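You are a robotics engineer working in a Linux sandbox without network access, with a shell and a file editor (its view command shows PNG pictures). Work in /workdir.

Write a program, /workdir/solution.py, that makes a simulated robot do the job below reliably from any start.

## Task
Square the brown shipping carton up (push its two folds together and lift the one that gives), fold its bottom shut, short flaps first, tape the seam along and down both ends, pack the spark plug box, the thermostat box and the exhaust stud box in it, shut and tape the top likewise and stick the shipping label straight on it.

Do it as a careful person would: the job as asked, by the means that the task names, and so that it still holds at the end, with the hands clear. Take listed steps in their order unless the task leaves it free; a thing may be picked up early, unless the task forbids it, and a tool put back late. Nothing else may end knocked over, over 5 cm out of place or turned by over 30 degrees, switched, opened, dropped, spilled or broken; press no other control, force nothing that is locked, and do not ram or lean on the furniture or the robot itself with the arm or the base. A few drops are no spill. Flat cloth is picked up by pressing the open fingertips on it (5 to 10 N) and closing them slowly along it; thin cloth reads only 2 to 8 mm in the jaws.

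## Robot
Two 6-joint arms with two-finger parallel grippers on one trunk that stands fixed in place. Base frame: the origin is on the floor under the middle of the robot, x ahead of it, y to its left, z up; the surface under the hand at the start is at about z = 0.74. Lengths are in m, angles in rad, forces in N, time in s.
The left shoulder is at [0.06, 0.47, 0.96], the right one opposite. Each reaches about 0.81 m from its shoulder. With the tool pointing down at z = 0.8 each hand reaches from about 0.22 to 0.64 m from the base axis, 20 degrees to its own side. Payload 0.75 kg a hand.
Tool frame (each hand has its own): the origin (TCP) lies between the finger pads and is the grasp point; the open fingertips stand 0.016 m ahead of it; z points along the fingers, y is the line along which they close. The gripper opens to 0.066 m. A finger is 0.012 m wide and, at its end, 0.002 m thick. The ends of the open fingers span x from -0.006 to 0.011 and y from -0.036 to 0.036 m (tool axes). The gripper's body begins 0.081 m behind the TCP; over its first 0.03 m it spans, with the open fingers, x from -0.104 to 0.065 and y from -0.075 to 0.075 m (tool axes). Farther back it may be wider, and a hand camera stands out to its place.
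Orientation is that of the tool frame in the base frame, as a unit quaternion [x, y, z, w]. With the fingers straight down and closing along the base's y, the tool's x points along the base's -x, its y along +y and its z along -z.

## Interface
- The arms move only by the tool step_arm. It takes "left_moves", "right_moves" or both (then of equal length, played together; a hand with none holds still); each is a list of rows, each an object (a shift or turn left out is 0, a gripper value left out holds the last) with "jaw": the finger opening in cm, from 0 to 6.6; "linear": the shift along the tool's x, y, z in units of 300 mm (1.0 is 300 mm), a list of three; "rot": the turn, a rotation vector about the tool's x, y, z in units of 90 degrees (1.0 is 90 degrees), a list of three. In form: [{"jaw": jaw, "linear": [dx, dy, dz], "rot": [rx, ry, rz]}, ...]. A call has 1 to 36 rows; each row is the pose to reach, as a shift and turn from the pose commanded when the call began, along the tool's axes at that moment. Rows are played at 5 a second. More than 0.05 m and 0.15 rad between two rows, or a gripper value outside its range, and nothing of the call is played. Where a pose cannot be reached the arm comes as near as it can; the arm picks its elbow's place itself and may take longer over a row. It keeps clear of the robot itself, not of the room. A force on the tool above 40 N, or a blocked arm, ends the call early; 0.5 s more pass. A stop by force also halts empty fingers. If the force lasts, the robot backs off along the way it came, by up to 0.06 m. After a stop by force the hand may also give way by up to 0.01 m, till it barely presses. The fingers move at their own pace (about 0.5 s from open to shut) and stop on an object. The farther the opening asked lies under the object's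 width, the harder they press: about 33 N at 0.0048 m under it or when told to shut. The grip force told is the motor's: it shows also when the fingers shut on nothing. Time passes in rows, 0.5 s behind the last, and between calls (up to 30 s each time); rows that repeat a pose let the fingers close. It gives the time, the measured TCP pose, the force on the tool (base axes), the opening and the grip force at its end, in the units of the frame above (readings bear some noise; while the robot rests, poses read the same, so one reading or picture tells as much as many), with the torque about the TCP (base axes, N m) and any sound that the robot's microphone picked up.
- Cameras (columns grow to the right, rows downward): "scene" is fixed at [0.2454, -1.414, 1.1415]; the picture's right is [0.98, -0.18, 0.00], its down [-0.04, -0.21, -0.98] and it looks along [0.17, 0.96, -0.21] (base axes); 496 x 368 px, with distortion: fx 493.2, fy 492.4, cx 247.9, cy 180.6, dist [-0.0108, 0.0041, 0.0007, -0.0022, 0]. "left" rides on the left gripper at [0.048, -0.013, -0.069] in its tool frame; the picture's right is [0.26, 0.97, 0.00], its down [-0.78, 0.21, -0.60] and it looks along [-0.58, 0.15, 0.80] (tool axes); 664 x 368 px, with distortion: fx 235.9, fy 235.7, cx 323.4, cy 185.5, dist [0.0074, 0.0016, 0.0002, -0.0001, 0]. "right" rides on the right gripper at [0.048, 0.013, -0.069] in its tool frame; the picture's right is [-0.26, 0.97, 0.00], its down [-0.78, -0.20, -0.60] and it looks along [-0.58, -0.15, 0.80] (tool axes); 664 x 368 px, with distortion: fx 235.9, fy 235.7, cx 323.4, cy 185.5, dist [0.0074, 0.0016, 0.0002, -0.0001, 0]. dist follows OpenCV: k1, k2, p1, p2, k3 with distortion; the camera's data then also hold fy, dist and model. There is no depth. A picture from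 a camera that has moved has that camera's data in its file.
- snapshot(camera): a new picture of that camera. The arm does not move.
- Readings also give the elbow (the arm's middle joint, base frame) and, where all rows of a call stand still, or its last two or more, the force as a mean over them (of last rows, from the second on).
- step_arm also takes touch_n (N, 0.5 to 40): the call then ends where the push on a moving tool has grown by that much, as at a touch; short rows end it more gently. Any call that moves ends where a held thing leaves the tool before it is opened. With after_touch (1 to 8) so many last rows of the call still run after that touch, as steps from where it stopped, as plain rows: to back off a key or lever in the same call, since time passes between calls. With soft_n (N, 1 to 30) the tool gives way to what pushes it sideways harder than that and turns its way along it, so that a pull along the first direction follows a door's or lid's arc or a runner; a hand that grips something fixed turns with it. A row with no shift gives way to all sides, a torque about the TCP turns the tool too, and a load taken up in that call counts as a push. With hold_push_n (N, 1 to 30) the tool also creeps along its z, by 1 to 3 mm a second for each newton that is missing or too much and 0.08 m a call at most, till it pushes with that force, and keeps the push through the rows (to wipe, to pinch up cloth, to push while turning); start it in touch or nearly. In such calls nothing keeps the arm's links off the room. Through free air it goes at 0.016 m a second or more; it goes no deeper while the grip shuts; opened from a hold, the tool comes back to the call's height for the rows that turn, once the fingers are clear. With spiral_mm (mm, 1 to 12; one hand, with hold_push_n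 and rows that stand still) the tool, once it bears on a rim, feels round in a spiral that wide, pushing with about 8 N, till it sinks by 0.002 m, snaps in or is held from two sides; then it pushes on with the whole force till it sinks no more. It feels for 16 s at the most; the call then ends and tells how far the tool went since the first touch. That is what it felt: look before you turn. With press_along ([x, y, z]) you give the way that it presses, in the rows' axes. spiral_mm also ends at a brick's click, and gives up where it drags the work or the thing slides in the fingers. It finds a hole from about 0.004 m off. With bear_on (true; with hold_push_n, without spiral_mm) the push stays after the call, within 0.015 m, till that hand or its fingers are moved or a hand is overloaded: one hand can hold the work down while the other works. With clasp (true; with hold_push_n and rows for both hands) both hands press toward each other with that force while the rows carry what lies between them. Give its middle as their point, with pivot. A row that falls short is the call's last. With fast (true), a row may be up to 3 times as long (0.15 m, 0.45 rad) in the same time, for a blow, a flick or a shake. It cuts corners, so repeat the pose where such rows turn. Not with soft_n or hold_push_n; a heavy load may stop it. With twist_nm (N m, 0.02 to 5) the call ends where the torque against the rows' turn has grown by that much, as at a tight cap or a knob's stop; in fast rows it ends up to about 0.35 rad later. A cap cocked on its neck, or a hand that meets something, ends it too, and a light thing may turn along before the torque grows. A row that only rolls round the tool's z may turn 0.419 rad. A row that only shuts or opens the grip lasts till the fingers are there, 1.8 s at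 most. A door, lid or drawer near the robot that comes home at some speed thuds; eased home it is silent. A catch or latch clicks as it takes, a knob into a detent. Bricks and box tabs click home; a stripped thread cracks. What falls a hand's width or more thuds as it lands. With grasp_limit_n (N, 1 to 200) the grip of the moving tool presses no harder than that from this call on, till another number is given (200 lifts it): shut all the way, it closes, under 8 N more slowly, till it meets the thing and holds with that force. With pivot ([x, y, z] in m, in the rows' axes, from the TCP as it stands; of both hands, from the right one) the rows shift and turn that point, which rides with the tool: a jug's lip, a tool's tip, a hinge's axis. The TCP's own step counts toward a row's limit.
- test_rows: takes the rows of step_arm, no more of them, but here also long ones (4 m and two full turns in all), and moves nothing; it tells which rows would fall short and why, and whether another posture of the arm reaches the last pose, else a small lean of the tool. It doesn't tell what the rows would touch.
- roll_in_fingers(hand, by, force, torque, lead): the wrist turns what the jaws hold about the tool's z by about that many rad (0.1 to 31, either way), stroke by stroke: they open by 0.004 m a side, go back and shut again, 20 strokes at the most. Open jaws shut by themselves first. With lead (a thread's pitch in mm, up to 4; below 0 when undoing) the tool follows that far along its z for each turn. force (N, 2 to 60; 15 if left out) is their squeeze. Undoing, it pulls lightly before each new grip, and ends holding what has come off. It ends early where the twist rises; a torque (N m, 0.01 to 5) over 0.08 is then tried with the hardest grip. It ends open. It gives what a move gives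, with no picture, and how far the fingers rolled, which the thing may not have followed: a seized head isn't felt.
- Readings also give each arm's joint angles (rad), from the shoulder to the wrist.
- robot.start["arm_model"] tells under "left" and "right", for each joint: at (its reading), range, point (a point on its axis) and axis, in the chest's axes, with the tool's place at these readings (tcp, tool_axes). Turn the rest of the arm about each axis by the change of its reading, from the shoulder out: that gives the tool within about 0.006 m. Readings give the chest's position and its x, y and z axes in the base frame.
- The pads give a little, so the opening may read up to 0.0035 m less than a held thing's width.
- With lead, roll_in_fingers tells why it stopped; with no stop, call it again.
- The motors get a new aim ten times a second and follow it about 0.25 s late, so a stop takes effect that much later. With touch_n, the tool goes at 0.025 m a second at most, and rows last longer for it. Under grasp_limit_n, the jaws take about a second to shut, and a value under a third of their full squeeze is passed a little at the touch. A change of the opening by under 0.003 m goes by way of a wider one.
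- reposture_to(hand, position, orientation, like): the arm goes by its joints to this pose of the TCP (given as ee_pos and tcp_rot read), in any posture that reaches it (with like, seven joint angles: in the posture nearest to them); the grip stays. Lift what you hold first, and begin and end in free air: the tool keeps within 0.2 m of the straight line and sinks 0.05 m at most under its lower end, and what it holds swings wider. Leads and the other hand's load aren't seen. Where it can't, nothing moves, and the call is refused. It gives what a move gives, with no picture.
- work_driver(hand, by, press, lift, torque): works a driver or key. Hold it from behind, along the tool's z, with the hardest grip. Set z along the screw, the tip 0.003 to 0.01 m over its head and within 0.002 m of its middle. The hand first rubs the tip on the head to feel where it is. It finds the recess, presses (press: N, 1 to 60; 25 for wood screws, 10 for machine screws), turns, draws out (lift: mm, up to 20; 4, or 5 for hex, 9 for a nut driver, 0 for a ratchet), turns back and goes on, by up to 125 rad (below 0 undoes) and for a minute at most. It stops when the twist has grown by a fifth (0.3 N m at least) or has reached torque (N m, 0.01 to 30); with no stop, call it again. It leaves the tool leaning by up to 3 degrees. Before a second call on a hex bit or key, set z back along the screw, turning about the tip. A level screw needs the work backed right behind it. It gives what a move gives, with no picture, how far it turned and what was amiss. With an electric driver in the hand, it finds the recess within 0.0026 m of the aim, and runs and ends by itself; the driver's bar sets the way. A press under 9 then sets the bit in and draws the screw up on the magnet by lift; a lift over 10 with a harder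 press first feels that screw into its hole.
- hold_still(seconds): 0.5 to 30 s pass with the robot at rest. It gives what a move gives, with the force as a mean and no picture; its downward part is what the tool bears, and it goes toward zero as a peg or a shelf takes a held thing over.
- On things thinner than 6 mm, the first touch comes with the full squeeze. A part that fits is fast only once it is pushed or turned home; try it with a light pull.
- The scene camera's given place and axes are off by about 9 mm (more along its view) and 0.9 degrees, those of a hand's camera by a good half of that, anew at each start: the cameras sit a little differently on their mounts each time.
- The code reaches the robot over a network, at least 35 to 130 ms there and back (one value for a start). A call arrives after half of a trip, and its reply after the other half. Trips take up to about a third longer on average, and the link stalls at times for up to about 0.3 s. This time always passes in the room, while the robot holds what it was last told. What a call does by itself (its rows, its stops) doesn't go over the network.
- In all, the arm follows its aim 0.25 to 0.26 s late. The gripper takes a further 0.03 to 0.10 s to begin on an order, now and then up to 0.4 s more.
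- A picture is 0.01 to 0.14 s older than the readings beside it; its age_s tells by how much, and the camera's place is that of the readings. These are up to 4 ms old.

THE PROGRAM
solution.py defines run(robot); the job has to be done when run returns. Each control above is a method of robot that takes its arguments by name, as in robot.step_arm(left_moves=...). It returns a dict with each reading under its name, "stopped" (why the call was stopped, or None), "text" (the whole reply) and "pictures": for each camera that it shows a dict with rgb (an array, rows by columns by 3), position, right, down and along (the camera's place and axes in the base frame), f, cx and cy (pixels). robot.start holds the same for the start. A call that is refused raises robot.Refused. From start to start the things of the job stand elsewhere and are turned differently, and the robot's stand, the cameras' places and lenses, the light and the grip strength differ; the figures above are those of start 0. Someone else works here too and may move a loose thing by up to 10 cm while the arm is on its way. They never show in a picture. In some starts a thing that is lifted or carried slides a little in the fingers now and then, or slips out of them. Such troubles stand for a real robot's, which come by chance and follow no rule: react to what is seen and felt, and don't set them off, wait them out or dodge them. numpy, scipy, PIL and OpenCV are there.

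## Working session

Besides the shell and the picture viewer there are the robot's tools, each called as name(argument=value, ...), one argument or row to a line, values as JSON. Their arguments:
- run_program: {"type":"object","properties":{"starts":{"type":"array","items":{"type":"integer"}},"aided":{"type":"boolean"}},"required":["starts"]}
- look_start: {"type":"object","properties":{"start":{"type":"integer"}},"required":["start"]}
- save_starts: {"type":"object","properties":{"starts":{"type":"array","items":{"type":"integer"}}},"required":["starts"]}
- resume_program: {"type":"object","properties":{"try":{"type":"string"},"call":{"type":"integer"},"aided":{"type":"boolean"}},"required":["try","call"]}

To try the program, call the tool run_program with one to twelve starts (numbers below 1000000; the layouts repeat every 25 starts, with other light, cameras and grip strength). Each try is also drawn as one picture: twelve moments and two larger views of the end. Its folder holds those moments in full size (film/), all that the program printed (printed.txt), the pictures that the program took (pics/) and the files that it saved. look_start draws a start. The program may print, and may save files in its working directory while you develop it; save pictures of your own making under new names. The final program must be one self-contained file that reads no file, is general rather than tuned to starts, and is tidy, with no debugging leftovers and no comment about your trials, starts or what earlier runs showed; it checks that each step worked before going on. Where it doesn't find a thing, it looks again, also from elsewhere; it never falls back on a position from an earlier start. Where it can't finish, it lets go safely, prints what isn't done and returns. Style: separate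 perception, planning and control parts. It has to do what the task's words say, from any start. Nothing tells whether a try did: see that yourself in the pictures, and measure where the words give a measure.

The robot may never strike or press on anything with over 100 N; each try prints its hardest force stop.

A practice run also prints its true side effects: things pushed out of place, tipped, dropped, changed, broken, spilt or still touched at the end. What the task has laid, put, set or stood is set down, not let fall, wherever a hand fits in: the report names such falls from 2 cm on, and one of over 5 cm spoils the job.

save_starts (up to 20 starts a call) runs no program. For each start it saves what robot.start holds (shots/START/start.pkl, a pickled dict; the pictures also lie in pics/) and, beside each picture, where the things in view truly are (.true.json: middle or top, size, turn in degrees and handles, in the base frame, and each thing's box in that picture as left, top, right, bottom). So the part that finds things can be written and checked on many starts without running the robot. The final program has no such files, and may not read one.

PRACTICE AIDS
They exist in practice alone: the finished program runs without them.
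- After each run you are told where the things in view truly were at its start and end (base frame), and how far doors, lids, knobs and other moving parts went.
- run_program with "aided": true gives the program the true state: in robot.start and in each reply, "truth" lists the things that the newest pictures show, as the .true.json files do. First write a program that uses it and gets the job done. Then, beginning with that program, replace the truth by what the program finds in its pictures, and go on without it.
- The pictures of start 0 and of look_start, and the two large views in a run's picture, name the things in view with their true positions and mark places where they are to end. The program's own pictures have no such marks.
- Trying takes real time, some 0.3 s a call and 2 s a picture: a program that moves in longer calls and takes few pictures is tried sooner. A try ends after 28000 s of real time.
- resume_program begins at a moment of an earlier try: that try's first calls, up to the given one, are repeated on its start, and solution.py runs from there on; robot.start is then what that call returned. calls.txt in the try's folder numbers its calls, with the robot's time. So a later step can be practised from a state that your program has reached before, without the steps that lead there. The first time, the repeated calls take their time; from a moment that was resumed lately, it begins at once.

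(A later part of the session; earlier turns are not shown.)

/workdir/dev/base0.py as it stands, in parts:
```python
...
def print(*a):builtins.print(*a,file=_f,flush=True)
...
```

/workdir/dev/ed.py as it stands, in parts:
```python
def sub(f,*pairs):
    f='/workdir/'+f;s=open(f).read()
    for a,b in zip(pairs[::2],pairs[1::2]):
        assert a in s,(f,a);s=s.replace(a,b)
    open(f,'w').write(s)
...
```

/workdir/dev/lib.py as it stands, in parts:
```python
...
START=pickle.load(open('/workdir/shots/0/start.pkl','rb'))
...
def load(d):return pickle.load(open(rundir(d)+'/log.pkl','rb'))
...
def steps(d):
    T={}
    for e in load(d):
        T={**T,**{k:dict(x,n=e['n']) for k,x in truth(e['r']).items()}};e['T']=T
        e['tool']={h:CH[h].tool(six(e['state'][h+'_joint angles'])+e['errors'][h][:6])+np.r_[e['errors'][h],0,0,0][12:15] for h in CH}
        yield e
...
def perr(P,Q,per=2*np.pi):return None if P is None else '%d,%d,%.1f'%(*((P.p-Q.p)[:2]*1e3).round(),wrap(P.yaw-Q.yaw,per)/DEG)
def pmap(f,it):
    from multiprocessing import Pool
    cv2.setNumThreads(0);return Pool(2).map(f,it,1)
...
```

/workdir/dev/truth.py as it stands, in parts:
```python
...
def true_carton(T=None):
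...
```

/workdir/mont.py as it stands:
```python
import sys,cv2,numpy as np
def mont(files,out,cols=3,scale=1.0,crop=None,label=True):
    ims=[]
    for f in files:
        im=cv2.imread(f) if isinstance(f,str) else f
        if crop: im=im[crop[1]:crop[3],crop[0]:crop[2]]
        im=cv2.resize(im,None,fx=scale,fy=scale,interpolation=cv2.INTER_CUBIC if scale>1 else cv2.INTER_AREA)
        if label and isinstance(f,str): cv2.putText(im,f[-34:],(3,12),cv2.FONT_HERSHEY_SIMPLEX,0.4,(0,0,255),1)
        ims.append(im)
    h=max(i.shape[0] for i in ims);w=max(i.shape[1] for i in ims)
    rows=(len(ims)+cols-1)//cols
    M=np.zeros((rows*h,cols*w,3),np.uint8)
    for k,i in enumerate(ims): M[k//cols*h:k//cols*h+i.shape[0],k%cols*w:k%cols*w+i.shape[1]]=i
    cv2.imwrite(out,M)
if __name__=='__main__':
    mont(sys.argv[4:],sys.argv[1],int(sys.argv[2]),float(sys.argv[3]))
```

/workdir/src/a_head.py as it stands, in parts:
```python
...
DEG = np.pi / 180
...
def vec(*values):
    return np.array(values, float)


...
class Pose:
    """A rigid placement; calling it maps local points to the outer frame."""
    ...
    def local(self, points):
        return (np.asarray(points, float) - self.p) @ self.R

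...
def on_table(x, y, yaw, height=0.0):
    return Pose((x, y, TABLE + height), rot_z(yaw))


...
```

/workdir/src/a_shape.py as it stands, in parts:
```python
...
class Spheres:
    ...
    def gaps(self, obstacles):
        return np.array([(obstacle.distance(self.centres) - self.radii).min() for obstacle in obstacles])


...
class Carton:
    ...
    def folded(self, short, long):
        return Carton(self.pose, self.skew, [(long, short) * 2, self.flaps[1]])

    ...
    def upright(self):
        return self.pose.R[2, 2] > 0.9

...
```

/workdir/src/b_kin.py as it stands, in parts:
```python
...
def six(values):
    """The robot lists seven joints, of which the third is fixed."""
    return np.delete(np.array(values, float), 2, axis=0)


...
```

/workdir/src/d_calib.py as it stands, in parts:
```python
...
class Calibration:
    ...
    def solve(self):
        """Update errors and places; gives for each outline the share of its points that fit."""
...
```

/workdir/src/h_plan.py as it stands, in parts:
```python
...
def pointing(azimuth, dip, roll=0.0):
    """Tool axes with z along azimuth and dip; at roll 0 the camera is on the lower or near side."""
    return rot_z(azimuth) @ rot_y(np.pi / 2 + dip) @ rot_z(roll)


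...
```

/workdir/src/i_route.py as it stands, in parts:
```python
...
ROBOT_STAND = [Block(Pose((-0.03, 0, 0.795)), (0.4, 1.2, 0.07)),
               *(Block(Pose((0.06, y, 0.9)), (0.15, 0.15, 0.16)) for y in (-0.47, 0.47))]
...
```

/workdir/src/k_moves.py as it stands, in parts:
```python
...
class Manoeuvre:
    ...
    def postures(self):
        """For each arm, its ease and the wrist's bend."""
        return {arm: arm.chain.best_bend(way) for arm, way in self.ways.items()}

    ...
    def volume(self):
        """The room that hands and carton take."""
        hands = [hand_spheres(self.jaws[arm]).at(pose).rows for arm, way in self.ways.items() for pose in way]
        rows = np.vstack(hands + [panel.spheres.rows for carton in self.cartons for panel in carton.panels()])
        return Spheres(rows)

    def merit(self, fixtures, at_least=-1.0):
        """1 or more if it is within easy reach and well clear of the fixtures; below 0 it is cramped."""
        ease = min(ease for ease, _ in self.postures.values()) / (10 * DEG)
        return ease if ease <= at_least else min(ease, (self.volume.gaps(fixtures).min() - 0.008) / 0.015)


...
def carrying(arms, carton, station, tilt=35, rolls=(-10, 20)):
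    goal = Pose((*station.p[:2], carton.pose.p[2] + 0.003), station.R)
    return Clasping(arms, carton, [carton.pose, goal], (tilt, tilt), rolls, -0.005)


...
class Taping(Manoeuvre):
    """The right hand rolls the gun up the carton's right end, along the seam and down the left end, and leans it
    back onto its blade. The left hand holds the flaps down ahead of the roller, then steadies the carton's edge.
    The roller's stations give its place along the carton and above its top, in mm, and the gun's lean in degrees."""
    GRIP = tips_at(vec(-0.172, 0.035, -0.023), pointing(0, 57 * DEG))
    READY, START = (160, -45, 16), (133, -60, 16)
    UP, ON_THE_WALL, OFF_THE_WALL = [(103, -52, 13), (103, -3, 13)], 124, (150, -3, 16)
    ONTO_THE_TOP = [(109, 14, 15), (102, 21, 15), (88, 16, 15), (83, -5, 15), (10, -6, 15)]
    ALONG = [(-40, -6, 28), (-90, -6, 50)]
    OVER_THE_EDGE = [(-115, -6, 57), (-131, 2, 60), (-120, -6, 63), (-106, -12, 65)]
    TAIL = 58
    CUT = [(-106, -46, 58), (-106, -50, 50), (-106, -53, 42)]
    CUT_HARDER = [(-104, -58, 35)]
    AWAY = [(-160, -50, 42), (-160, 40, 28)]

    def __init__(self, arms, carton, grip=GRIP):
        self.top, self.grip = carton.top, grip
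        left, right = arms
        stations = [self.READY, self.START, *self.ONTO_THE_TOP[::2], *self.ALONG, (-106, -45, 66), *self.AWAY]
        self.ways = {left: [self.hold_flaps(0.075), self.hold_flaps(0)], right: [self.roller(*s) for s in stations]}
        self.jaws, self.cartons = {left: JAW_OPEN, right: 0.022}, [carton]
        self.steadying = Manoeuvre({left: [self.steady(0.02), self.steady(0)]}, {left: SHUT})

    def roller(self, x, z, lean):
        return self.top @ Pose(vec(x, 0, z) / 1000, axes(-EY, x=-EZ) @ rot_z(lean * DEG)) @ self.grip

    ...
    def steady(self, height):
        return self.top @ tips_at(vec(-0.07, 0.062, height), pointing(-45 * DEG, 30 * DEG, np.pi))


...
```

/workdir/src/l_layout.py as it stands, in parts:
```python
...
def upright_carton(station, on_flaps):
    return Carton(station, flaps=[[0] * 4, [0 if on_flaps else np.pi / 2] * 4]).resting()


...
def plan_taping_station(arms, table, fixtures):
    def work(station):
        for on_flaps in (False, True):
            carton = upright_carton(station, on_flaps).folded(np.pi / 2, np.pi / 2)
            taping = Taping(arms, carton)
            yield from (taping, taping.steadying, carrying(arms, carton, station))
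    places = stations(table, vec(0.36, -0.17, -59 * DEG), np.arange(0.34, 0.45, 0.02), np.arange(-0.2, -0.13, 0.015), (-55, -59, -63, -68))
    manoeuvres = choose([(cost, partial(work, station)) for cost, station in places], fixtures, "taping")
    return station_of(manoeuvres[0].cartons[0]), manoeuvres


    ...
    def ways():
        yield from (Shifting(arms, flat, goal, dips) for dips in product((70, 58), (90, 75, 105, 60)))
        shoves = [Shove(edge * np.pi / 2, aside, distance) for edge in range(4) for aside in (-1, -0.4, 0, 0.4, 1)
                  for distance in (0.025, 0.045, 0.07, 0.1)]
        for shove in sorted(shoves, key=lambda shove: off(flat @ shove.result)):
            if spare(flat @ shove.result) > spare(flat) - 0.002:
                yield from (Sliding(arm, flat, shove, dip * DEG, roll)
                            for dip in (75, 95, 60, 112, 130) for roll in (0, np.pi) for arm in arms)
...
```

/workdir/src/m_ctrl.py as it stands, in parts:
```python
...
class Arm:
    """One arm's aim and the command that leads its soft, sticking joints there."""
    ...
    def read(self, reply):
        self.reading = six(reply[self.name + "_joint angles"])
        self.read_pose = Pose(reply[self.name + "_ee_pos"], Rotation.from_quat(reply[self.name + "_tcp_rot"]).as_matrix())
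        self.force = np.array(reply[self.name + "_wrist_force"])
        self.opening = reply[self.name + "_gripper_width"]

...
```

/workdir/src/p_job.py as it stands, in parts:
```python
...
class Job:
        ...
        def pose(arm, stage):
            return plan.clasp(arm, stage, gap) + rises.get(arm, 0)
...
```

```bash
cd /workdir; cat > /tmp/a.py <<'E'
exec(open('/workdir/dev/lib.py').read())
arms=[Arm(n,START) for n in('left','right')]
S=[(160,-45,16),(103,-52,13),(88,16,15),(-90,-6,50),(-115,-6,57),(-131,2,60),(-120,-6,63),(-106,-12,65),(-106,-55,65),(-160,-50,42),(-160,40,28)]
for pl in[(.36,-.17,-59),(.36,-.17,-63),(.38,-.17,-63),(.36,-.2,-63),(.38,-.2,-63),(.38,-.22,-63),(.40,-.2,-63),(.38,-.2,-55),(.40,-.2,-50),(.36,-.2,-70)]:
  for tall in(1,0):
    K=upright_carton(on_table(pl[0],pl[1],pl[2]*DEG),tall).folded(np.pi/2,np.pi/2);T=Taping(arms,K)
    b=T.postures[arms[1]][1];Q=[arms[1].chain.solve(T.roller(*s),b) for s in S]
    f=lambda q,j:'--' if q is None else '%d'%(q[j]/DEG)
    QL=[arms[0].chain.solve(p,T.postures[arms[0]][1]) for p in T.ways[arms[0]]]+[arms[0].chain.solve(T.steady(0),T.steadying.postures[arms[0]][1])]
    print(pl,tall,'q2',' '.join(f(q,2) for q in Q),'q4',' '.join(f(q,4) for q in Q),'| L',' '.join(f(q,2)+'/'+f(q,4) for q in QL),'gap %.3f'%T.volume.gaps(ROBOT_STAND).min())
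for s in sorted(int(f[:-4]) for f in os.listdir('worlds')):
    W=pickle.load(open('worlds/%d.pkl'%s,'rb'))
    st,m=plan_taping_station(arms,W.table,W.furniture)
    print(s,perr(st,Pose()),'%.1f'%min(x.merit(W.furniture) for x in m),'front %.3f'%(W.table.pose.p[0]-.33),'gun',perr(W.gun,Pose()),'feeder',perr(W.feeder,Pose()),'leaflet',W.leaflet and (perr(W.leaflet.pose,Pose()),W.leaflet.size))
E
python3 /tmp/a.py; cat src/i_route.py | head -50
```

```text
(0.36, -0.17, -59) 1 q2 126 127 116 82 70 62 65 69 72 73 72 q4 -13 -17 -31 -78 -84 -87 -87 -87 -85 -77 -74 | L 69/34 77/22 73/52 gap 0.067
(0.36, -0.17, -59) 0 q2 135 135 127 88 76 68 69 72 73 79 84 q4 7 13 21 75 81 84 85 85 84 74 68 | L 77/23 81/13 74/49 gap 0.018
(0.36, -0.17, -63) 1 q2 128 127 116 75 62 52 55 60 63 65 66 q4 17 22 35 81 87 91 90 90 88 81 78 | L 69/33 77/21 66/57 gap 0.071
(0.36, -0.17, -63) 0 q2 136 136 127 82 68 59 60 64 64 71 78 q4 12 18 26 78 84 88 88 87 86 77 71 | L 77/21 81/11 68/54 gap 0.018
(0.38, -0.17, -63) 1 q2 125 125 113 75 62 52 55 60 63 65 65 q4 15 20 33 79 85 89 88 88 86 79 76 | L 66/34 74/22 60/60 gap 0.091
(0.38, -0.17, -63) 0 q2 133 133 124 81 68 58 60 64 64 71 77 q4 10 16 24 76 82 86 86 86 85 75 69 | L 74/23 78/12 62/56 gap 0.018
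(0.36, -0.2, -63) 1 q2 130 130 119 85 74 66 68 72 75 76 75 q4 -14 -18 -33 -80 -86 -89 -89 -88 -87 -79 -76 | L 58/38 67/25 57/57 gap 0.071
(0.36, -0.2, -63) 0 q2 139 139 130 91 79 71 72 76 76 82 87 q4 7 14 22 76 83 86 86 86 85 75 70 | L 67/26 71/16 59/54 gap 0.018
(0.38, -0.2, -63) 1 q2 127 128 117 84 73 65 68 72 75 76 75 q4 -12 -16 -30 -78 -84 -87 -87 -86 -85 -77 -74 | L 55/39 64/27 50/60 gap 0.091
(0.38, -0.2, -63) 0 q2 136 136 128 90 79 71 72 75 76 81 86 q4 6 12 20 74 81 84 84 84 83 73 68 | L 64/27 68/17 52/56 gap 0.018
(0.38, -0.22, -63) 1 q2 -- 129 119 90 80 73 75 79 81 82 80 q4 -- -14 -29 -77 -83 -86 -86 -86 -84 -76 -73 | L 45/43 56/31 41/61 gap 0.091
(0.38, -0.22, -63) 0 q2 137 138 130 96 85 78 79 82 82 87 92 q4 4 9 17 74 80 83 84 83 82 72 67 | L 56/31 61/21 --/-- gap 0.018
(0.4, -0.2, -63) 1 q2 124 125 114 83 73 65 68 72 74 75 74 q4 -11 -14 -29 -76 -82 -85 -85 -84 -83 -75 -72 | L 50/41 60/28 41/63 gap 0.093
(0.4, -0.2, -63) 0 q2 132 133 125 90 78 71 72 75 75 81 85 q4 5 10 18 72 79 82 83 82 81 71 66 | L 60/29 65/19 --/-- gap 0.022
(0.38, -0.2, -55) 1 q2 123 -- 116 96 87 81 84 87 89 89 86 q4 -12 -- -25 -72 -78 -81 -81 -81 -80 -71 -67 | L 53/42 62/30 65/48 gap 0.083
(0.38, -0.2, -55) 0 q2 132 134 127 102 92 86 87 90 90 94 97 q4 -6 -5 -11 -69 -75 -79 -79 -79 -78 -67 -61 | L 62/30 67/21 67/45 gap 0.018
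(0.4, -0.2, -50) 1 q2 117 121 -- 102 95 90 92 95 97 97 92 q4 -17 -13 -- -65 -72 -76 -76 -76 -75 -65 -61 | L 46/46 57/34 67/43 gap 0.091
(0.4, -0.2, -50) 0 q2 125 129 123 108 100 95 96 98 98 102 102 q4 -12 -8 -9 -63 -70 -74 -74 -75 -74 -62 -55 | L 57/34 61/25 69/40 gap 0.018
(0.36, -0.2, -70) 1 q2 132 131 119 74 60 49 52 58 61 63 65 q4 21 27 41 85 91 94 94 93 92 85 82 | L 58/38 67/26 39/69 gap 0.079
(0.36, -0.2, -70) 0 q2 141 140 130 80 66 56 58 62 62 69 77 q4 17 23 32 82 88 91 92 91 90 80 75 | L 67/26 71/16 --/-- gap 0.020
0 380,-170,-63.0 0.2 front 0.240 gun 604,-613,10.0 feeder 611,14,27.0 leaflet ('772,-368,9.0', array([0.07, 0.44, 0.32]))
1 380,-170,-63.0 0.2 front 0.195 gun 554,-563,10.0 feeder 566,130,0.0 leaflet ('764,-258,0.0', array([0.07, 0.44, 0.32]))
2 380,-170,-63.0 0.2 front 0.240 gun 604,-563,10.0 feeder 657,99,24.0 leaflet ('772,-232,-9.0', array([0.07, 0.44, 0.32]))
3 400,-155,-63.0 -0.0 front 0.290 gun 654,-563,10.0 feeder 711,128,0.0 leaflet ('937,-552,0.0', array([0.07, 0.44, 0.32]))
4 380,-170,-63.0 0.2 front 0.195 gun 554,-563,10.0 feeder 566,130,0.0 leaflet ('764,-252,0.0', array([0.07, 0.44, 0.32]))
5 380,-170,-63.0 0.2 front 0.195 gun 554,-563,10.0 feeder 644,80,13.0 leaflet ('746,-330,0.0', array([0.07, 0.44, 0.32]))
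6 380,-170,-63.0 0.2 front 0.195 gun 554,-663,10.0 feeder 577,-36,20.0 leaflet ('764,-431,-3.0', array([0.07, 0.44, 0.32]))
7 380,-170,-63.0 0.2 front 0.190 gun 554,-563,10.0 feeder 562,141,1.0 leaflet ('705,-306,0.0', array([0.07, 0.44, 0.32]))
8 380,-170,-63.0 0.2 front 0.190 gun 554,-513,10.0 feeder 580,229,30.0 leaflet ('729,-264,0.0', array([0.07, 0.44, 0.32]))
9 380,-170,-63.0 0.2 front 0.240 gun 604,-513,10.0 feeder 700,119,0.0 leaflet ('802,-236,9.0', array([0.07, 0.44, 0.32]))
10 380,-170,-63.0 0.2 front 0.195 gun 554,-613,10.0 feeder 622,3,-2.0 leaflet ('842,-264,0.0', array([0.07, 0.44, 0.32]))
11 360,-170,-63.0 0.2 front 0.195 gun 554,-563,10.0 feeder 562,90,26.0 leaflet ('738,-243,12.0', array([0.07, 0.44, 0.32]))
12 380,-170,-63.0 0.2 front 0.190 gun 554,-563,10.0 feeder 585,159,1.0 leaflet ('734,-316,-9.0', array([0.07, 0.44, 0.32]))
13 380,-170,-63.0 0.2 front 0.240 gun 604,-513,10.0 feeder 626,181,21.0 leaflet ('796,-316,-9.0', array([0.07, 0.44, 0.32]))
15 360,-155,-59.0 0.1 front 0.195 gun 554,-563,10.0 feeder 534,61,0.0 leaflet ('716,-235,3.0', array([0.07, 0.44, 0.32]))
16 380,-170,-63.0 0.2 front 0.195 gun 554,-563,10.0 feeder 566,130,0.0 leaflet ('764,-252,0.0', array([0.07, 0.44, 0.32]))
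17 380,-170,-63.0 0.2 front 0.240 gun 604,-513,10.0 feeder 624,220,-3.0 leaflet ('887,-516,0.0', array([0.07, 0.44, 0.32]))
18 380,-170,-63.0 0.2 front 0.240 gun 604,-513,10.0 feeder 643,110,10.0 leaflet ('887,-138,0.0', array([0.07, 0.44, 0.32]))
19 380,-170,-63.0 0.2 front 0.195 gun 554,-563,10.0 feeder 579,157,11.0 leaflet ('710,-318,0.0', array([0.07, 0.44, 0.32]))
20 380,-170,-63.0 0.2 front 0.195 gun 554,-563,10.0 feeder 566,130,0.0 leaflet ('842,-516,0.0', array([0.07, 0.44, 0.32]))
21 360,-155,-59.0 0.1 front 0.195 gun 554,-613,10.0 feeder 554,50,-25.0 leaflet ('763,-287,-6.0', array([0.07, 0.44, 0.32]))
22 380,-170,-63.0 0.2 front 0.240 gun 604,-613,10.0 feeder 635,114,-20.0 leaflet ('887,-516,0.0', array([0.07, 0.44, 0.32]))
23 380,-170,-63.0 0.2 front 0.195 gun 554,-463,10.0 feeder 499,331,22.0 leaflet ('842,-540,0.0', array([0.07, 0.44, 0.32]))


# =============================================================================
# Planning: ways through free air
# =============================================================================

CLEARANCE = 0.03
TABLE_TOP = Block(on_table(0.5, 0, 0, -0.1), (2, 3, 0.2))
ROBOT_STAND = [Block(Pose((-0.03, 0, 0.795)), (0.4, 1.2, 0.07)),
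               *(Block(Pose((0.06, y, 0.9)), (0.15, 0.15, 0.16)) for y in (-0.47, 0.47))]
# Where things may be before the table has been looked at.
UNSEEN = [Block(on_table(0.5, 0, 0, 0.05), (2, 3, 0.1)), Block(on_table(0.85, 0, 0, 0.15), (0.4, 3, 0.3))]
JOINT_LEVER = vec(0.45, 0.45, 0.35, 0.15, 0.2, 0.1)


@lru_cache
def hand_spheres(jaw):
    """Spheres that cover the hand, in the tool frame."""
    finger = [(x, jaw / 2 + out, z, radius) for x, out, z, radius in (
        (0.003, 0, 0.012, 0.004), (0.003, 0.001, 0.001, 0.008), (0.002, 0.003, -0.014, 0.012),
        (-0.007, 0.011, -0.035, 0.011), (0.011, 0.011, -0.035, 0.011),
        (-0.015, 0.017, -0.06, 0.013), (0.015, 0.017, -0.06, 0.013))]
    rail = [(x, y, z, 0.012) for x, z in ((-0.018, -0.089), (0.018, -0.089), (-0.018, -0.103), (0.018, -0.103))
            for y in (0.011, 0.039, 0.067)]
    cameras = [(0.05, 0.012, -0.077, 0.016), (-0.09, 0.015, -0.115, 0.018)]
    half = np.array(finger + rail + cameras)
    return Spheres(half, half * vec(1, -1, 1, 1), [(-0.055, 0, -0.14, 0.02), (-0.085, 0, -0.133, 0.028)],
                   [(0, 0, z, 0.036) for z in (-0.135, -0.168, -0.2)])


def arm_spheres(arm, joints, jaw=None):
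    """Spheres that cover the hand, what it holds, and the arm's two long links."""
    elbow, wrist, tool = arm.chain.links(joints)
    links = np.vstack([np.linspace(wrist, elbow, 9)[1:], np.linspace(elbow, arm.chain.shoulder, 9)[1:4]])
    hand = Spheres(hand_spheres(jaw or arm.jaw).rows, arm.load.rows)
    return Spheres(hand.at(tool).rows, np.insert(links, 3, 0.03, axis=1))


class Route:
    """A way through sets of joint angles; calling it gives the angles at a share of the way."""

    def __init__(self, *stops):
        self.stops = np.array(stops)
        self.marks = np.cumsum([0, *np.linalg.norm(np.diff(self.stops, axis=0) * JOINT_LEVER, axis=1) + 1e-9])

    def __call__(self, share):
        return np.array([np.interp(share * self.marks[-1], self.marks, column) for column in self.stops.T])

    def shares(self):
        return np.linspace(0, 1, 3 + int(self.marks[-1] / 0.02))[1:-1]
```

```bash
cd /workdir; cat > /tmp/a.py <<'E'
exec(open('/workdir/dev/lib.py').read())
for d,ns in(('042_start14',range(454,472)),('049_start19',range(362,380)),('049_start13',range(234,256))):
    print(d)
    for e in steps(d):
        if e['n'] in ns and e['kind']=='step_arm':
            K=upright(true_carton(e['T']));P=e['tool']['right'];S=K.top;q=six(e['state']['right_joint angles'])
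            print(e['n'],'tcp',(S.local(P.p)*1e3).round(),'q',(q/DEG).round(),'F',(np.array(e['state']['right_wrist_force'])@S.R).round(),'dq',((e['aim']['right']-q-e['errors']['right'][:6])*1e3).round(),e['r'].get('heard',''),(e['r']['stopped'] or '')[:10],len(e['args']['left_moves']))
E
python3 /tmp/a.py | sed 's/\. / /g;s/  */ /g'
```

```text
042_start14
454 tcp [-201 8 144.] q [ 87 30 84 111 -78 50.] F [16 -9 2.] dq [-0 6 2 -1 1 39.] rip, rip 12
457 tcp [-242 10 128.] q [ 90 41 71 110 -85 43.] F [ 19 -10 2.] dq [ 2 2 7 -3 4 41.] rip 11
458 tcp [-261 8 118.] q [ 92 45 65 110 -87 41.] F [ 23 -11 -3.] dq [ -1 -5 -3 -19 -6 -8.] 6
459 tcp [-263 4 105.] q [ 92 47 65 109 -87 42.] F [-8 3 1.] dq [-13 -3 0 -25 -10 -19.] rip 6
460 tcp [-258 2 94.] q [ 92 47 67 108 -87 43.] F [-10 1 1.] dq [-17 -2 0 -24 -10 -25.] rip 5
461 tcp [-260 3 82.] q [ 92 49 67 107 -87 43.] F [11 -9 0.] dq [-16 3 -2 -23 -11 -21.] rip 5
462 tcp [-261 3 70.] q [ 92 50 67 107 -87 45.] F [-9 1 2.] dq [-17 1 -0 -21 -11 -20.] snap, rip 3
464 tcp [-261 3 57.] q [ 92 52 67 107 -87 46.] F [-7 1 1.] dq [-17 0 -0 -20 -12 -22.] rip 3
467 tcp [-241 7 90.] q [ 91 43 75 109 -82 51.] F [-22 10 -11.] dq [ -7 28 2 -18 -9 -6.] 11
468 tcp [-222 6 104.] q [ 89 36 82 111 -76 57.] F [-23 13 -10.] dq [ -7 26 0 -17 -6 -4.] snap 11
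469 tcp [-202 5 115.] q [ 87 29 90 112 -70 63.] F [-20 9 -8.] dq [-10 26 0 -13 -11 -8.] 11
470 tcp [-252 8 96.] q [ 90 39 75 115 -75 58.] F [ 20 -10 -2.] dq [ -2 -5 2 -14 -4 -7.] 13
471 tcp [-206 6 227.] q [ 85 19 81 122 -71 53.] F [-10 5 -8.] dq [ 3 24 -2 -18 -3 2.] 8
049_start19
362 tcp [-205 6 135.] q [ 89 31 71 -69 85 -139.] F [18 -8 1.] dq [ 3 -10 2 12 -4 49.] rip, rip 12
363 tcp [-246 6 119.] q [ 92 42 57 -72 90 -147.] F [15 -7 2.] dq [ 4 -5 -6 7 1 44.] rip 11
364 tcp [-270 5 109.] q [ 93 49 45 -72 94 -151.] F [ 27 -11 -7.] dq [ 2 -17 -8 -13 4 -6.] 9
365 tcp [-267 7 93.] q [ 92 50 48 -73 93 -150.] F [-4 -0 0.] dq [ 3 -21 6 -20 8 -6.] 6
366 tcp [-266 12 97.] q [ 93 46 54 -74 92 -148.] F [-31 13 -6.] dq [ -4 7 7 -21 12 -9.] rip 6
367 tcp [-266 16 123.] q [ 92 45 51 -71 91 -148.] F [ -2 1 -11.] dq [ 1 4 1 -7 3 10.] 11
368 tcp [-289 17 109.] q [ 93 53 38 -72 95 -155.] F [ 27 -13 -6.] dq [ 4 -9 -18 -23 10 -9.] 10
369 tcp [-284 15 108.] q [ 93 51 43 -73 94 -153.] F [-31 16 -5.] dq [ 2 12 -11 -16 11 -1.] 6
370 tcp [-273 16 96.] q [ 93 50 48 -74 93 -151.] F [-30 15 -7.] dq [ 3 7 0 -20 9 6.] 6
371 tcp [-278 15 122.] q [ 93 48 45 -71 93 -150.] F [ -7 3 -11.] dq [ 2 2 2 -9 2 8.] 11
372 tcp [-302 17 107.] q [ 94 59 26 -73 97 -160.] F [ 28 -13 -6.] dq [ 2 -16 -11 -21 5 -1.] 13
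373 tcp [-302 17 105.] q [ 94 59 28 -72 97 -160.] F [ 22 -11 -6.] dq [ 1 -38 95 -38 -4 36.] stopped in 7
374 tcp [-302 17 104.] q [ 94 59 28 -72 97 -160.] F [ 22 -11 -7.] dq [-0 -0 1 -2 0 -0.] 5
375 tcp [-304 17 102.] q [ 94 58 28 -72 96 -159.] F [15 -6 -5.] dq [-2164 -946 2030 2612 -1315 786.] stopped in 36
376 tcp [-305 18 104.] q [ 94 59 27 -72 96 -159.] F [ 25 -12 -6.] dq [-0 -7 23 0 -5 3.] 5
377 tcp [-308 18 99.] q [ 94 58 28 -70 95 -159.] F [ 1 -0 -2.] dq [-2164 -946 2034 2589 -1296 784.] stopped in 36
378 tcp [-308 18 99.] q [ 94 58 28 -70 95 -159.] F [ 2 -0 -2.] dq [-0 -0 0 0 0 -0.] 5
049_start13
234 tcp [-214 6 138.] q [ 86 32 68 -70 83 -139.] F [18 -9 -1.] dq [ 5 -7 7 4 -3 33.] rip, rip 12
235 tcp [-259 5 113.] q [ 89 44 53 -72 89 -145.] F [ 22 -12 -5.] dq [ 0 -12 -4 -15 9 -13.] rip 11
236 tcp [-281 7 113.] q [ 90 52 39 -73 92 -154.] F [14 -7 -5.] dq [ 2 -15 0 -20 5 -9.] 10
237 tcp [-276 6 109.] q [ 90 51 43 -74 92 -154.] F [-30 16 -5.] dq [ 1 -2 18 -22 3 19.] 6
238 tcp [-268 5 99.] q [ 89 49 50 -75 91 -150.] F [-30 14 -5.] dq [ -4 8 5 -22 10 -5.] rip 6
239 tcp [-270 9 126.] q [ 89 47 46 -72 90 -150.] F [ -2 1 -11.] dq [ 1 -1 12 -2 3 13.] 11
240 tcp [-294 8 112.] q [ 90 58 29 -73 94 -158.] F [ 27 -12 -7.] dq [ 2 -23 12 -18 4 -2.] 11
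241 tcp [-292 7 111.] q [ 90 56 31 -73 94 -158.] F [ 27 -13 -8.] dq [ 1 -26 87 -41 -5 30.] stopped in 6
242 tcp [-292 7 109.] q [ 90 57 31 -73 94 -158.] F [ 25 -13 -6.] dq [ 0 -4 3 -2 -0 0.] 5
243 tcp [-299 -1 122.] q [ 91 58 25 -73 96 -161.] F [ 27 -12 -6.] dq [ 4 -14 31 -13 2 6.] 3
244 tcp [-297 -4 134.] q [ 91 56 27 -72 96 -161.] F [ 26 -11 -7.] dq [-1826 -860 1977 2666 -1454 1050.] stopped in 36
245 tcp [-297 -4 133.] q [ 91 56 26 -72 96 -161.] F [ 25 -12 -6.] dq [ 0 -2 3 -2 -0 0.] 5
246 tcp [-295 -6 141.] q [ 91 55 27 -71 96 -160.] F [15 -8 -5.] dq [-1826 -832 1963 2646 -1454 1040.] stopped in 36
247 tcp [-295 -6 141.] q [ 91 55 27 -71 96 -160.] F [ 9 -4 -3.] dq [ 0 -0 0 -0 -0 -2.] 5
248 tcp [199 -10 322.] q [ 30 -3 67 -26 85 -102.] F [-2 16 11.] dq [ -754 175 1272 1851 -1266 19.] snap 36
249 tcp [ 333 -115 -85.] q [-14 7 139 77 13 -98.] F [ 1 0 -1.] dq [ 3 4 15 58 -11 -48.] 32
250 tcp [ 330 -118 -118.] q [ -13 13 140 106 13 -127.] F [0 1 1.] dq [ -2 6 7 76 6 -70.] 9
251 tcp [ 331 -116 -155.] q [ -13 21 140 132 16 -154.] F [-6 -7 5.] dq [ -4 11 11 62 21 -58.] 30
252 tcp [ 332 -116 -155.] q [ -13 21 140 133 16 -156.] F [ 1 -1 2.] dq [ -5 11 11 41 21 -34.] 2
253 tcp [ 324 -141 -110.] q [ -16 9 145 108 14 -131.] F [ 6 8 -9.] dq [ -3 16 13 86 5 -84.] 8
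254 tcp [324 -67 73.] q [-2 18 79 2 95 -5.] F [ -7 -14 -5.] dq [ 10 -1 26 -33 -8 41.] 17
```

```bash
cd /workdir; cat dev/ed.py; cat > /tmp/e.py <<'E'
exec(open('/workdir/dev/ed.py').read())
sub('src/k_moves.py','READY, START = (160, -45, 16), (133, -60, 16)','READY, START = (155, -35, 22), (133, -60, 16)',
'UP, ON_THE_WALL, OFF_THE_WALL = [(103, -52, 13), (103, -3, 13)], 124, (150, -3, 16)','PRESSED, UP, ON_THE_WALL, OFF_THE_WALL = (101, -54, 12), (101, -3, 12), 124, (150, -3, 16)',
'ALONG = [(-40, -6, 28), (-90, -6, 50)]','ALONG = [(-40, -6, 28), (-90, -6, 45)]',
'[(-115, -6, 57), (-131, 2, 60), (-120, -6, 63), (-106, -12, 65)]','[(-118, -6, 50), (-133, 0, 53), (-122, -10, 59), (-106, -16, 64)]',
'(-106, -45, 66), *self.AWAY]','(-140, -10, 60), *self.AWAY]',
'vec(x, 0, z) / 1000','vec(x, self.SAG, z) / 1000',
'    TAIL = 58\n','    TAIL, SAG = 58, 5\n',
'pointing(-45 * DEG, 30 * DEG, np.pi)','pointing(-40 * DEG, 30 * DEG, np.pi)')
sub('src/l_layout.py','vec(0.36, -0.17, -59 * DEG), np.arange(0.34, 0.45, 0.02), np.arange(-0.2, -0.13, 0.015), (-55, -59, -63, -68))','vec(0.37, -0.185, -60 * DEG), np.arange(0.35, 0.44, 0.02), np.arange(-0.2, -0.15, 0.015), (-56, -60, -64))')
E
python3 /tmp/e.py; cat > /tmp/a.py <<'E'
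exec(open('/workdir/dev/lib.py').read())
arms=[Arm(n,START) for n in('left','right')]
def f(s):
    W=pickle.load(open('worlds/%d.pkl'%s,'rb'))
    st,m=plan_taping_station(arms,W.table,W.furniture)
    return (perr(st,Pose()),' '.join('%.1f'%x.merit(W.furniture) for x in m),'front %.3f'%(W.table.pose.p[0]-.33))
S=sorted(int(f[:-4]) for f in os.listdir('worlds'))
for s,r in zip(S,pmap(f,S)):print(s,*r)
for pl in[(.37,-.185,-60),(.39,-.185,-60),(.35,-.185,-60)]:
  for tall in(1,0):
    K=upright_carton(on_table(pl[0],pl[1],pl[2]*DEG),tall).folded(np.pi/2,np.pi/2);T=Taping(arms,K)
    S=[T.READY,T.START,T.PRESSED,T.UP,*T.OVER_THE_EDGE,(-140,-10,60),*T.AWAY]
    b=T.postures[arms[1]][1];Q=[arms[1].chain.solve(T.roller(*s),b) for s in S]
    f=lambda q,j:'--' if q is None else '%d'%(q[j]/DEG)
    QL=[arms[0].chain.solve(p,T.postures[arms[0]][1]) for p in T.ways[arms[0]]]+[arms[0].chain.solve(T.steady(h),T.steadying.postures[arms[0]][1]) for h in(0,-.04)]
    print(pl,tall,'q2',' '.join(f(q,2) for q in Q),'q4',' '.join(f(q,4) for q in Q[:4]),'q3',' '.join(f(q,3) for q in Q[:5]),'q5',' '.join(f(q,5) for q in Q[:5]),'| L',' '.join(f(q,2)+'/'+f(q,4) for q in QL),'gap %.3f'%T.volume.gaps(ROBOT_STAND).min())
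E
python3 /tmp/a.py
```

```text
def sub(f,*pairs):
    f='/workdir/'+f;s=open(f).read()
    for a,b in zip(pairs[::2],pairs[1::2]):
        assert a in s,(f,a);s=s.replace(a,b)
    open(f,'w').write(s)
def cut(f,a,b,new):
    f='/workdir/'+f;s=open(f).read();i=s.index(a);j=s.index(b,i+1) if b else len(s);open(f,'w').write(s[:i]+new+s[j:])
0 370,-155,-56.0 0.2 1.9 0.5 0.4 2.7 0.2 front 0.240
1 370,-155,-56.0 0.2 1.9 0.5 0.4 2.7 0.2 front 0.195
2 370,-155,-56.0 0.2 1.9 0.5 0.4 2.7 0.2 front 0.240
3 410,-170,-60.0 0.2 1.0 0.2 0.2 0.7 0.0 front 0.290
4 370,-155,-56.0 0.2 1.9 0.5 0.4 2.7 0.2 front 0.195
5 370,-155,-56.0 0.2 1.9 0.5 0.4 2.7 0.2 front 0.195
6 370,-155,-56.0 0.2 1.9 0.5 0.4 2.7 0.2 front 0.195
7 370,-155,-56.0 0.2 1.9 0.5 0.4 2.7 0.2 front 0.190
8 370,-155,-56.0 0.2 1.9 0.5 0.4 2.7 0.2 front 0.190
9 370,-155,-56.0 0.2 1.9 0.5 0.4 2.7 0.2 front 0.240
10 370,-155,-56.0 0.2 1.9 0.5 0.4 2.7 0.2 front 0.195
11 370,-155,-56.0 0.2 1.9 0.5 0.4 2.7 0.2 front 0.195
12 370,-155,-56.0 0.2 1.9 0.5 0.4 2.7 0.2 front 0.190
13 370,-155,-56.0 0.2 1.9 0.5 0.4 2.7 0.2 front 0.240
15 370,-155,-56.0 0.2 1.0 0.5 0.4 2.7 0.2 front 0.195
16 370,-155,-56.0 0.2 1.9 0.5 0.4 2.7 0.2 front 0.195
17 370,-155,-56.0 0.2 1.9 0.5 0.4 2.7 0.2 front 0.240
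18 370,-155,-56.0 0.2 1.9 0.5 0.4 2.7 0.2 front 0.240
19 370,-155,-56.0 0.2 1.9 0.5 0.4 2.7 0.2 front 0.195
20 370,-155,-56.0 0.2 1.9 0.5 0.4 2.7 0.2 front 0.195
21 370,-155,-56.0 0.2 1.9 0.5 0.4 2.7 0.2 front 0.195
22 370,-155,-56.0 0.2 1.9 0.5 0.4 2.7 0.2 front 0.240
23 370,-155,-56.0 0.2 1.9 0.5 0.4 2.7 0.2 front 0.195
(0.37, -0.185, -60) 1 q2 125 128 126 119 76 69 70 73 63 75 74 q4 18 12 14 23 q3 -50 -47 -40 -24 -71 q5 -148 -146 -148 -165 -133 | L 62/36 71/24 70/48 71/46 gap 0.078
(0.37, -0.185, -60) 0 q2 134 136 135 129 83 76 75 76 68 81 86 q4 14 12 10 11 q3 -104 -127 -116 -55 -73 q5 -91 -64 -71 -132 -122 | L 70/25 75/15 71/45 71/45 gap 0.074
(0.39, -0.185, -60) 1 q2 122 124 123 116 76 69 70 72 63 75 73 q4 -16 -11 -13 -22 q3 133 137 144 159 108 q5 27 27 25 9 45 | L 59/38 67/25 64/50 66/48 gap 0.098
(0.39, -0.185, -60) 0 q2 131 132 131 126 82 76 75 76 68 81 85 q4 12 10 8 9 q3 -107 -133 -121 -50 -74 q5 -90 -60 -67 -139 -123 | L 67/26 72/16 66/47 65/46 gap 0.074
(0.35, -0.185, -60) 1 q2 128 131 129 122 76 69 70 72 63 75 75 q4 20 14 16 25 q3 -52 -51 -45 -28 -70 q5 -145 -141 -142 -160 -132 | L 65/35 73/24 75/46 76/44 gap 0.058
(0.35, -0.185, -60) 0 q2 137 139 138 132 83 76 75 76 68 81 86 q4 16 13 12 13 q3 -101 -122 -111 -59 -72 q5 -93 -68 -74 -128 -121 | L 73/24 77/14 76/43 76/43 gap 0.058
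```

```bash
cd /workdir; cat > /tmp/a.py <<'E'
exec(open('/workdir/dev/lib.py').read())
arms=[Arm(n,START) for n in('left','right')]
for pl in[(.37,-.185,-60),(.37,-.155,-56),(.37,-.17,-60),(.37,-.17,-56),(.35,-.17,-58),(.41,-.17,-60)]:
  for tall in(1,0):
    st=on_table(pl[0],pl[1],pl[2]*DEG);K=upright_carton(st,tall).folded(np.pi/2,np.pi/2);T=Taping(arms,K);C=carrying(arms,K,st)
    S=[T.READY,T.START,T.PRESSED,T.UP,*T.OVER_THE_EDGE,(-140,-10,60),*T.AWAY]
    b=T.postures[arms[1]][1];Q=[arms[1].chain.solve(T.roller(*s),b) for s in S]
    f=lambda q,j:'--' if q is None else '%d'%(q[j]/DEG)
    QL=[arms[0].chain.solve(p,T.postures[arms[0]][1]) for p in T.ways[arms[0]]]+[arms[0].chain.solve(T.steady(h),T.steadying.postures[arms[0]][1]) for h in(0,-.04)]
    print(pl,tall,'q2',' '.join(f(q,2) for q in Q),'q4',' '.join(f(q,4) for q in Q[:4]),'q3',' '.join(f(q,3) for q in Q[:5]),'| L',' '.join(f(q,2)+'/'+f(q,4) for q in QL),'ease',[round(e/DEG) for m in (T,C) for e,_ in m.postures.values()],(arms[1].chain.solve(C.ways[arms[1]][0],C.postures[arms[1]][1])/DEG).round())
E
python3 /tmp/a.py
```

```text
(0.37, -0.185, -60) 1 q2 125 128 126 119 76 69 70 73 63 75 74 q4 18 12 14 23 q3 -50 -47 -40 -24 -71 | L 62/36 71/24 70/48 71/46 ease [8, 3, -1, 11] [   1.   42.   72.   41.  107. -111.]
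(0.37, -0.185, -60) 0 q2 134 136 135 129 83 76 75 76 68 81 86 q4 14 12 10 11 q3 -104 -127 -116 -55 -73 | L 70/25 75/15 71/45 71/45 ease [7, 3, 8, 10] [   1.   49.   74.   39.  101. -117.]
(0.37, -0.155, -56) 1 q2 121 124 122 115 73 66 67 70 60 72 71 q4 -17 -12 -13 -22 q3 130 134 141 157 108 | L 72/33 79/22 83/43 84/42 ease [14, 4, 2, 9] [   6.   46.   64.   42.  110. -108.]
(0.37, -0.155, -56) 0 q2 130 131 130 125 80 73 72 73 65 78 83 q4 13 11 9 10 q3 -105 -128 -117 -53 -74 | L 79/22 83/13 84/42 83/42 ease [5, 2, 12, 7] [   6.   53.   65.   40.  103. -113.]
(0.37, -0.17, -60) 1 q2 124 126 125 117 71 63 64 67 56 70 69 q4 20 14 16 24 q3 -54 -53 -46 -29 -70 | L 67/34 76/22 74/48 75/47 ease [13, 2, 0, 12] [   3.   42.   72.   42.  106. -110.]
(0.37, -0.17, -60) 0 q2 132 134 133 128 78 70 69 70 62 76 81 q4 16 13 12 13 q3 -101 -120 -110 -60 -72 | L 75/23 79/12 75/46 75/45 ease [5, 5, 10, 10] [   3.   49.   73.   40.  100. -116.]
(0.37, -0.17, -56) 1 q2 123 125 124 117 78 72 72 75 66 77 76 q4 -15 -10 -12 -22 q3 135 142 148 162 108 | L 67/35 75/24 79/43 80/42 ease [12, 3, 1, 8] [   4.   46.   65.   41.  110. -109.]
(0.37, -0.17, -56) 0 q2 131 133 132 127 85 78 77 78 71 83 87 q4 11 9 8 8 q3 -110 -138 -126 -46 -74 | L 75/24 79/15 81/41 80/41 ease [8, 0, 10, 7] [   4.   53.   66.   39.  104. -115.]
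(0.35, -0.17, -58) 1 q2 126 129 127 120 75 67 68 71 61 74 73 q4 20 14 16 24 q3 -52 -51 -45 -28 -70 | L 70/34 78/23 81/43 82/42 ease [15, 6, 1, 13] [   4.   40.   76.   41.  106. -112.]
(0.35, -0.17, -58) 0 q2 135 137 136 130 81 74 73 74 66 79 85 q4 16 13 12 13 q3 -102 -122 -112 -59 -72 | L 78/23 82/14 83/42 82/41 ease [6, 5, 11, 12] [   4.   48.   77.   40.   99. -118.]
(0.41, -0.17, -60) 1 q2 117 120 119 111 70 63 63 66 56 69 68 q4 -17 -11 -13 -22 q3 132 136 143 158 108 | L 60/37 69/24 63/53 64/51 ease [6, 2, 0, 0] [   3.   51.   55.   44.  112. -104.]
(0.41, -0.17, -60) 0 q2 126 127 126 121 77 70 69 70 61 75 80 q4 12 10 8 10 q3 -103 -126 -115 -50 -74 | L 69/25 73/15 64/50 63/49 ease [7, 2, 6, 2] [   3.   57.   57.   42.  106. -110.]
```

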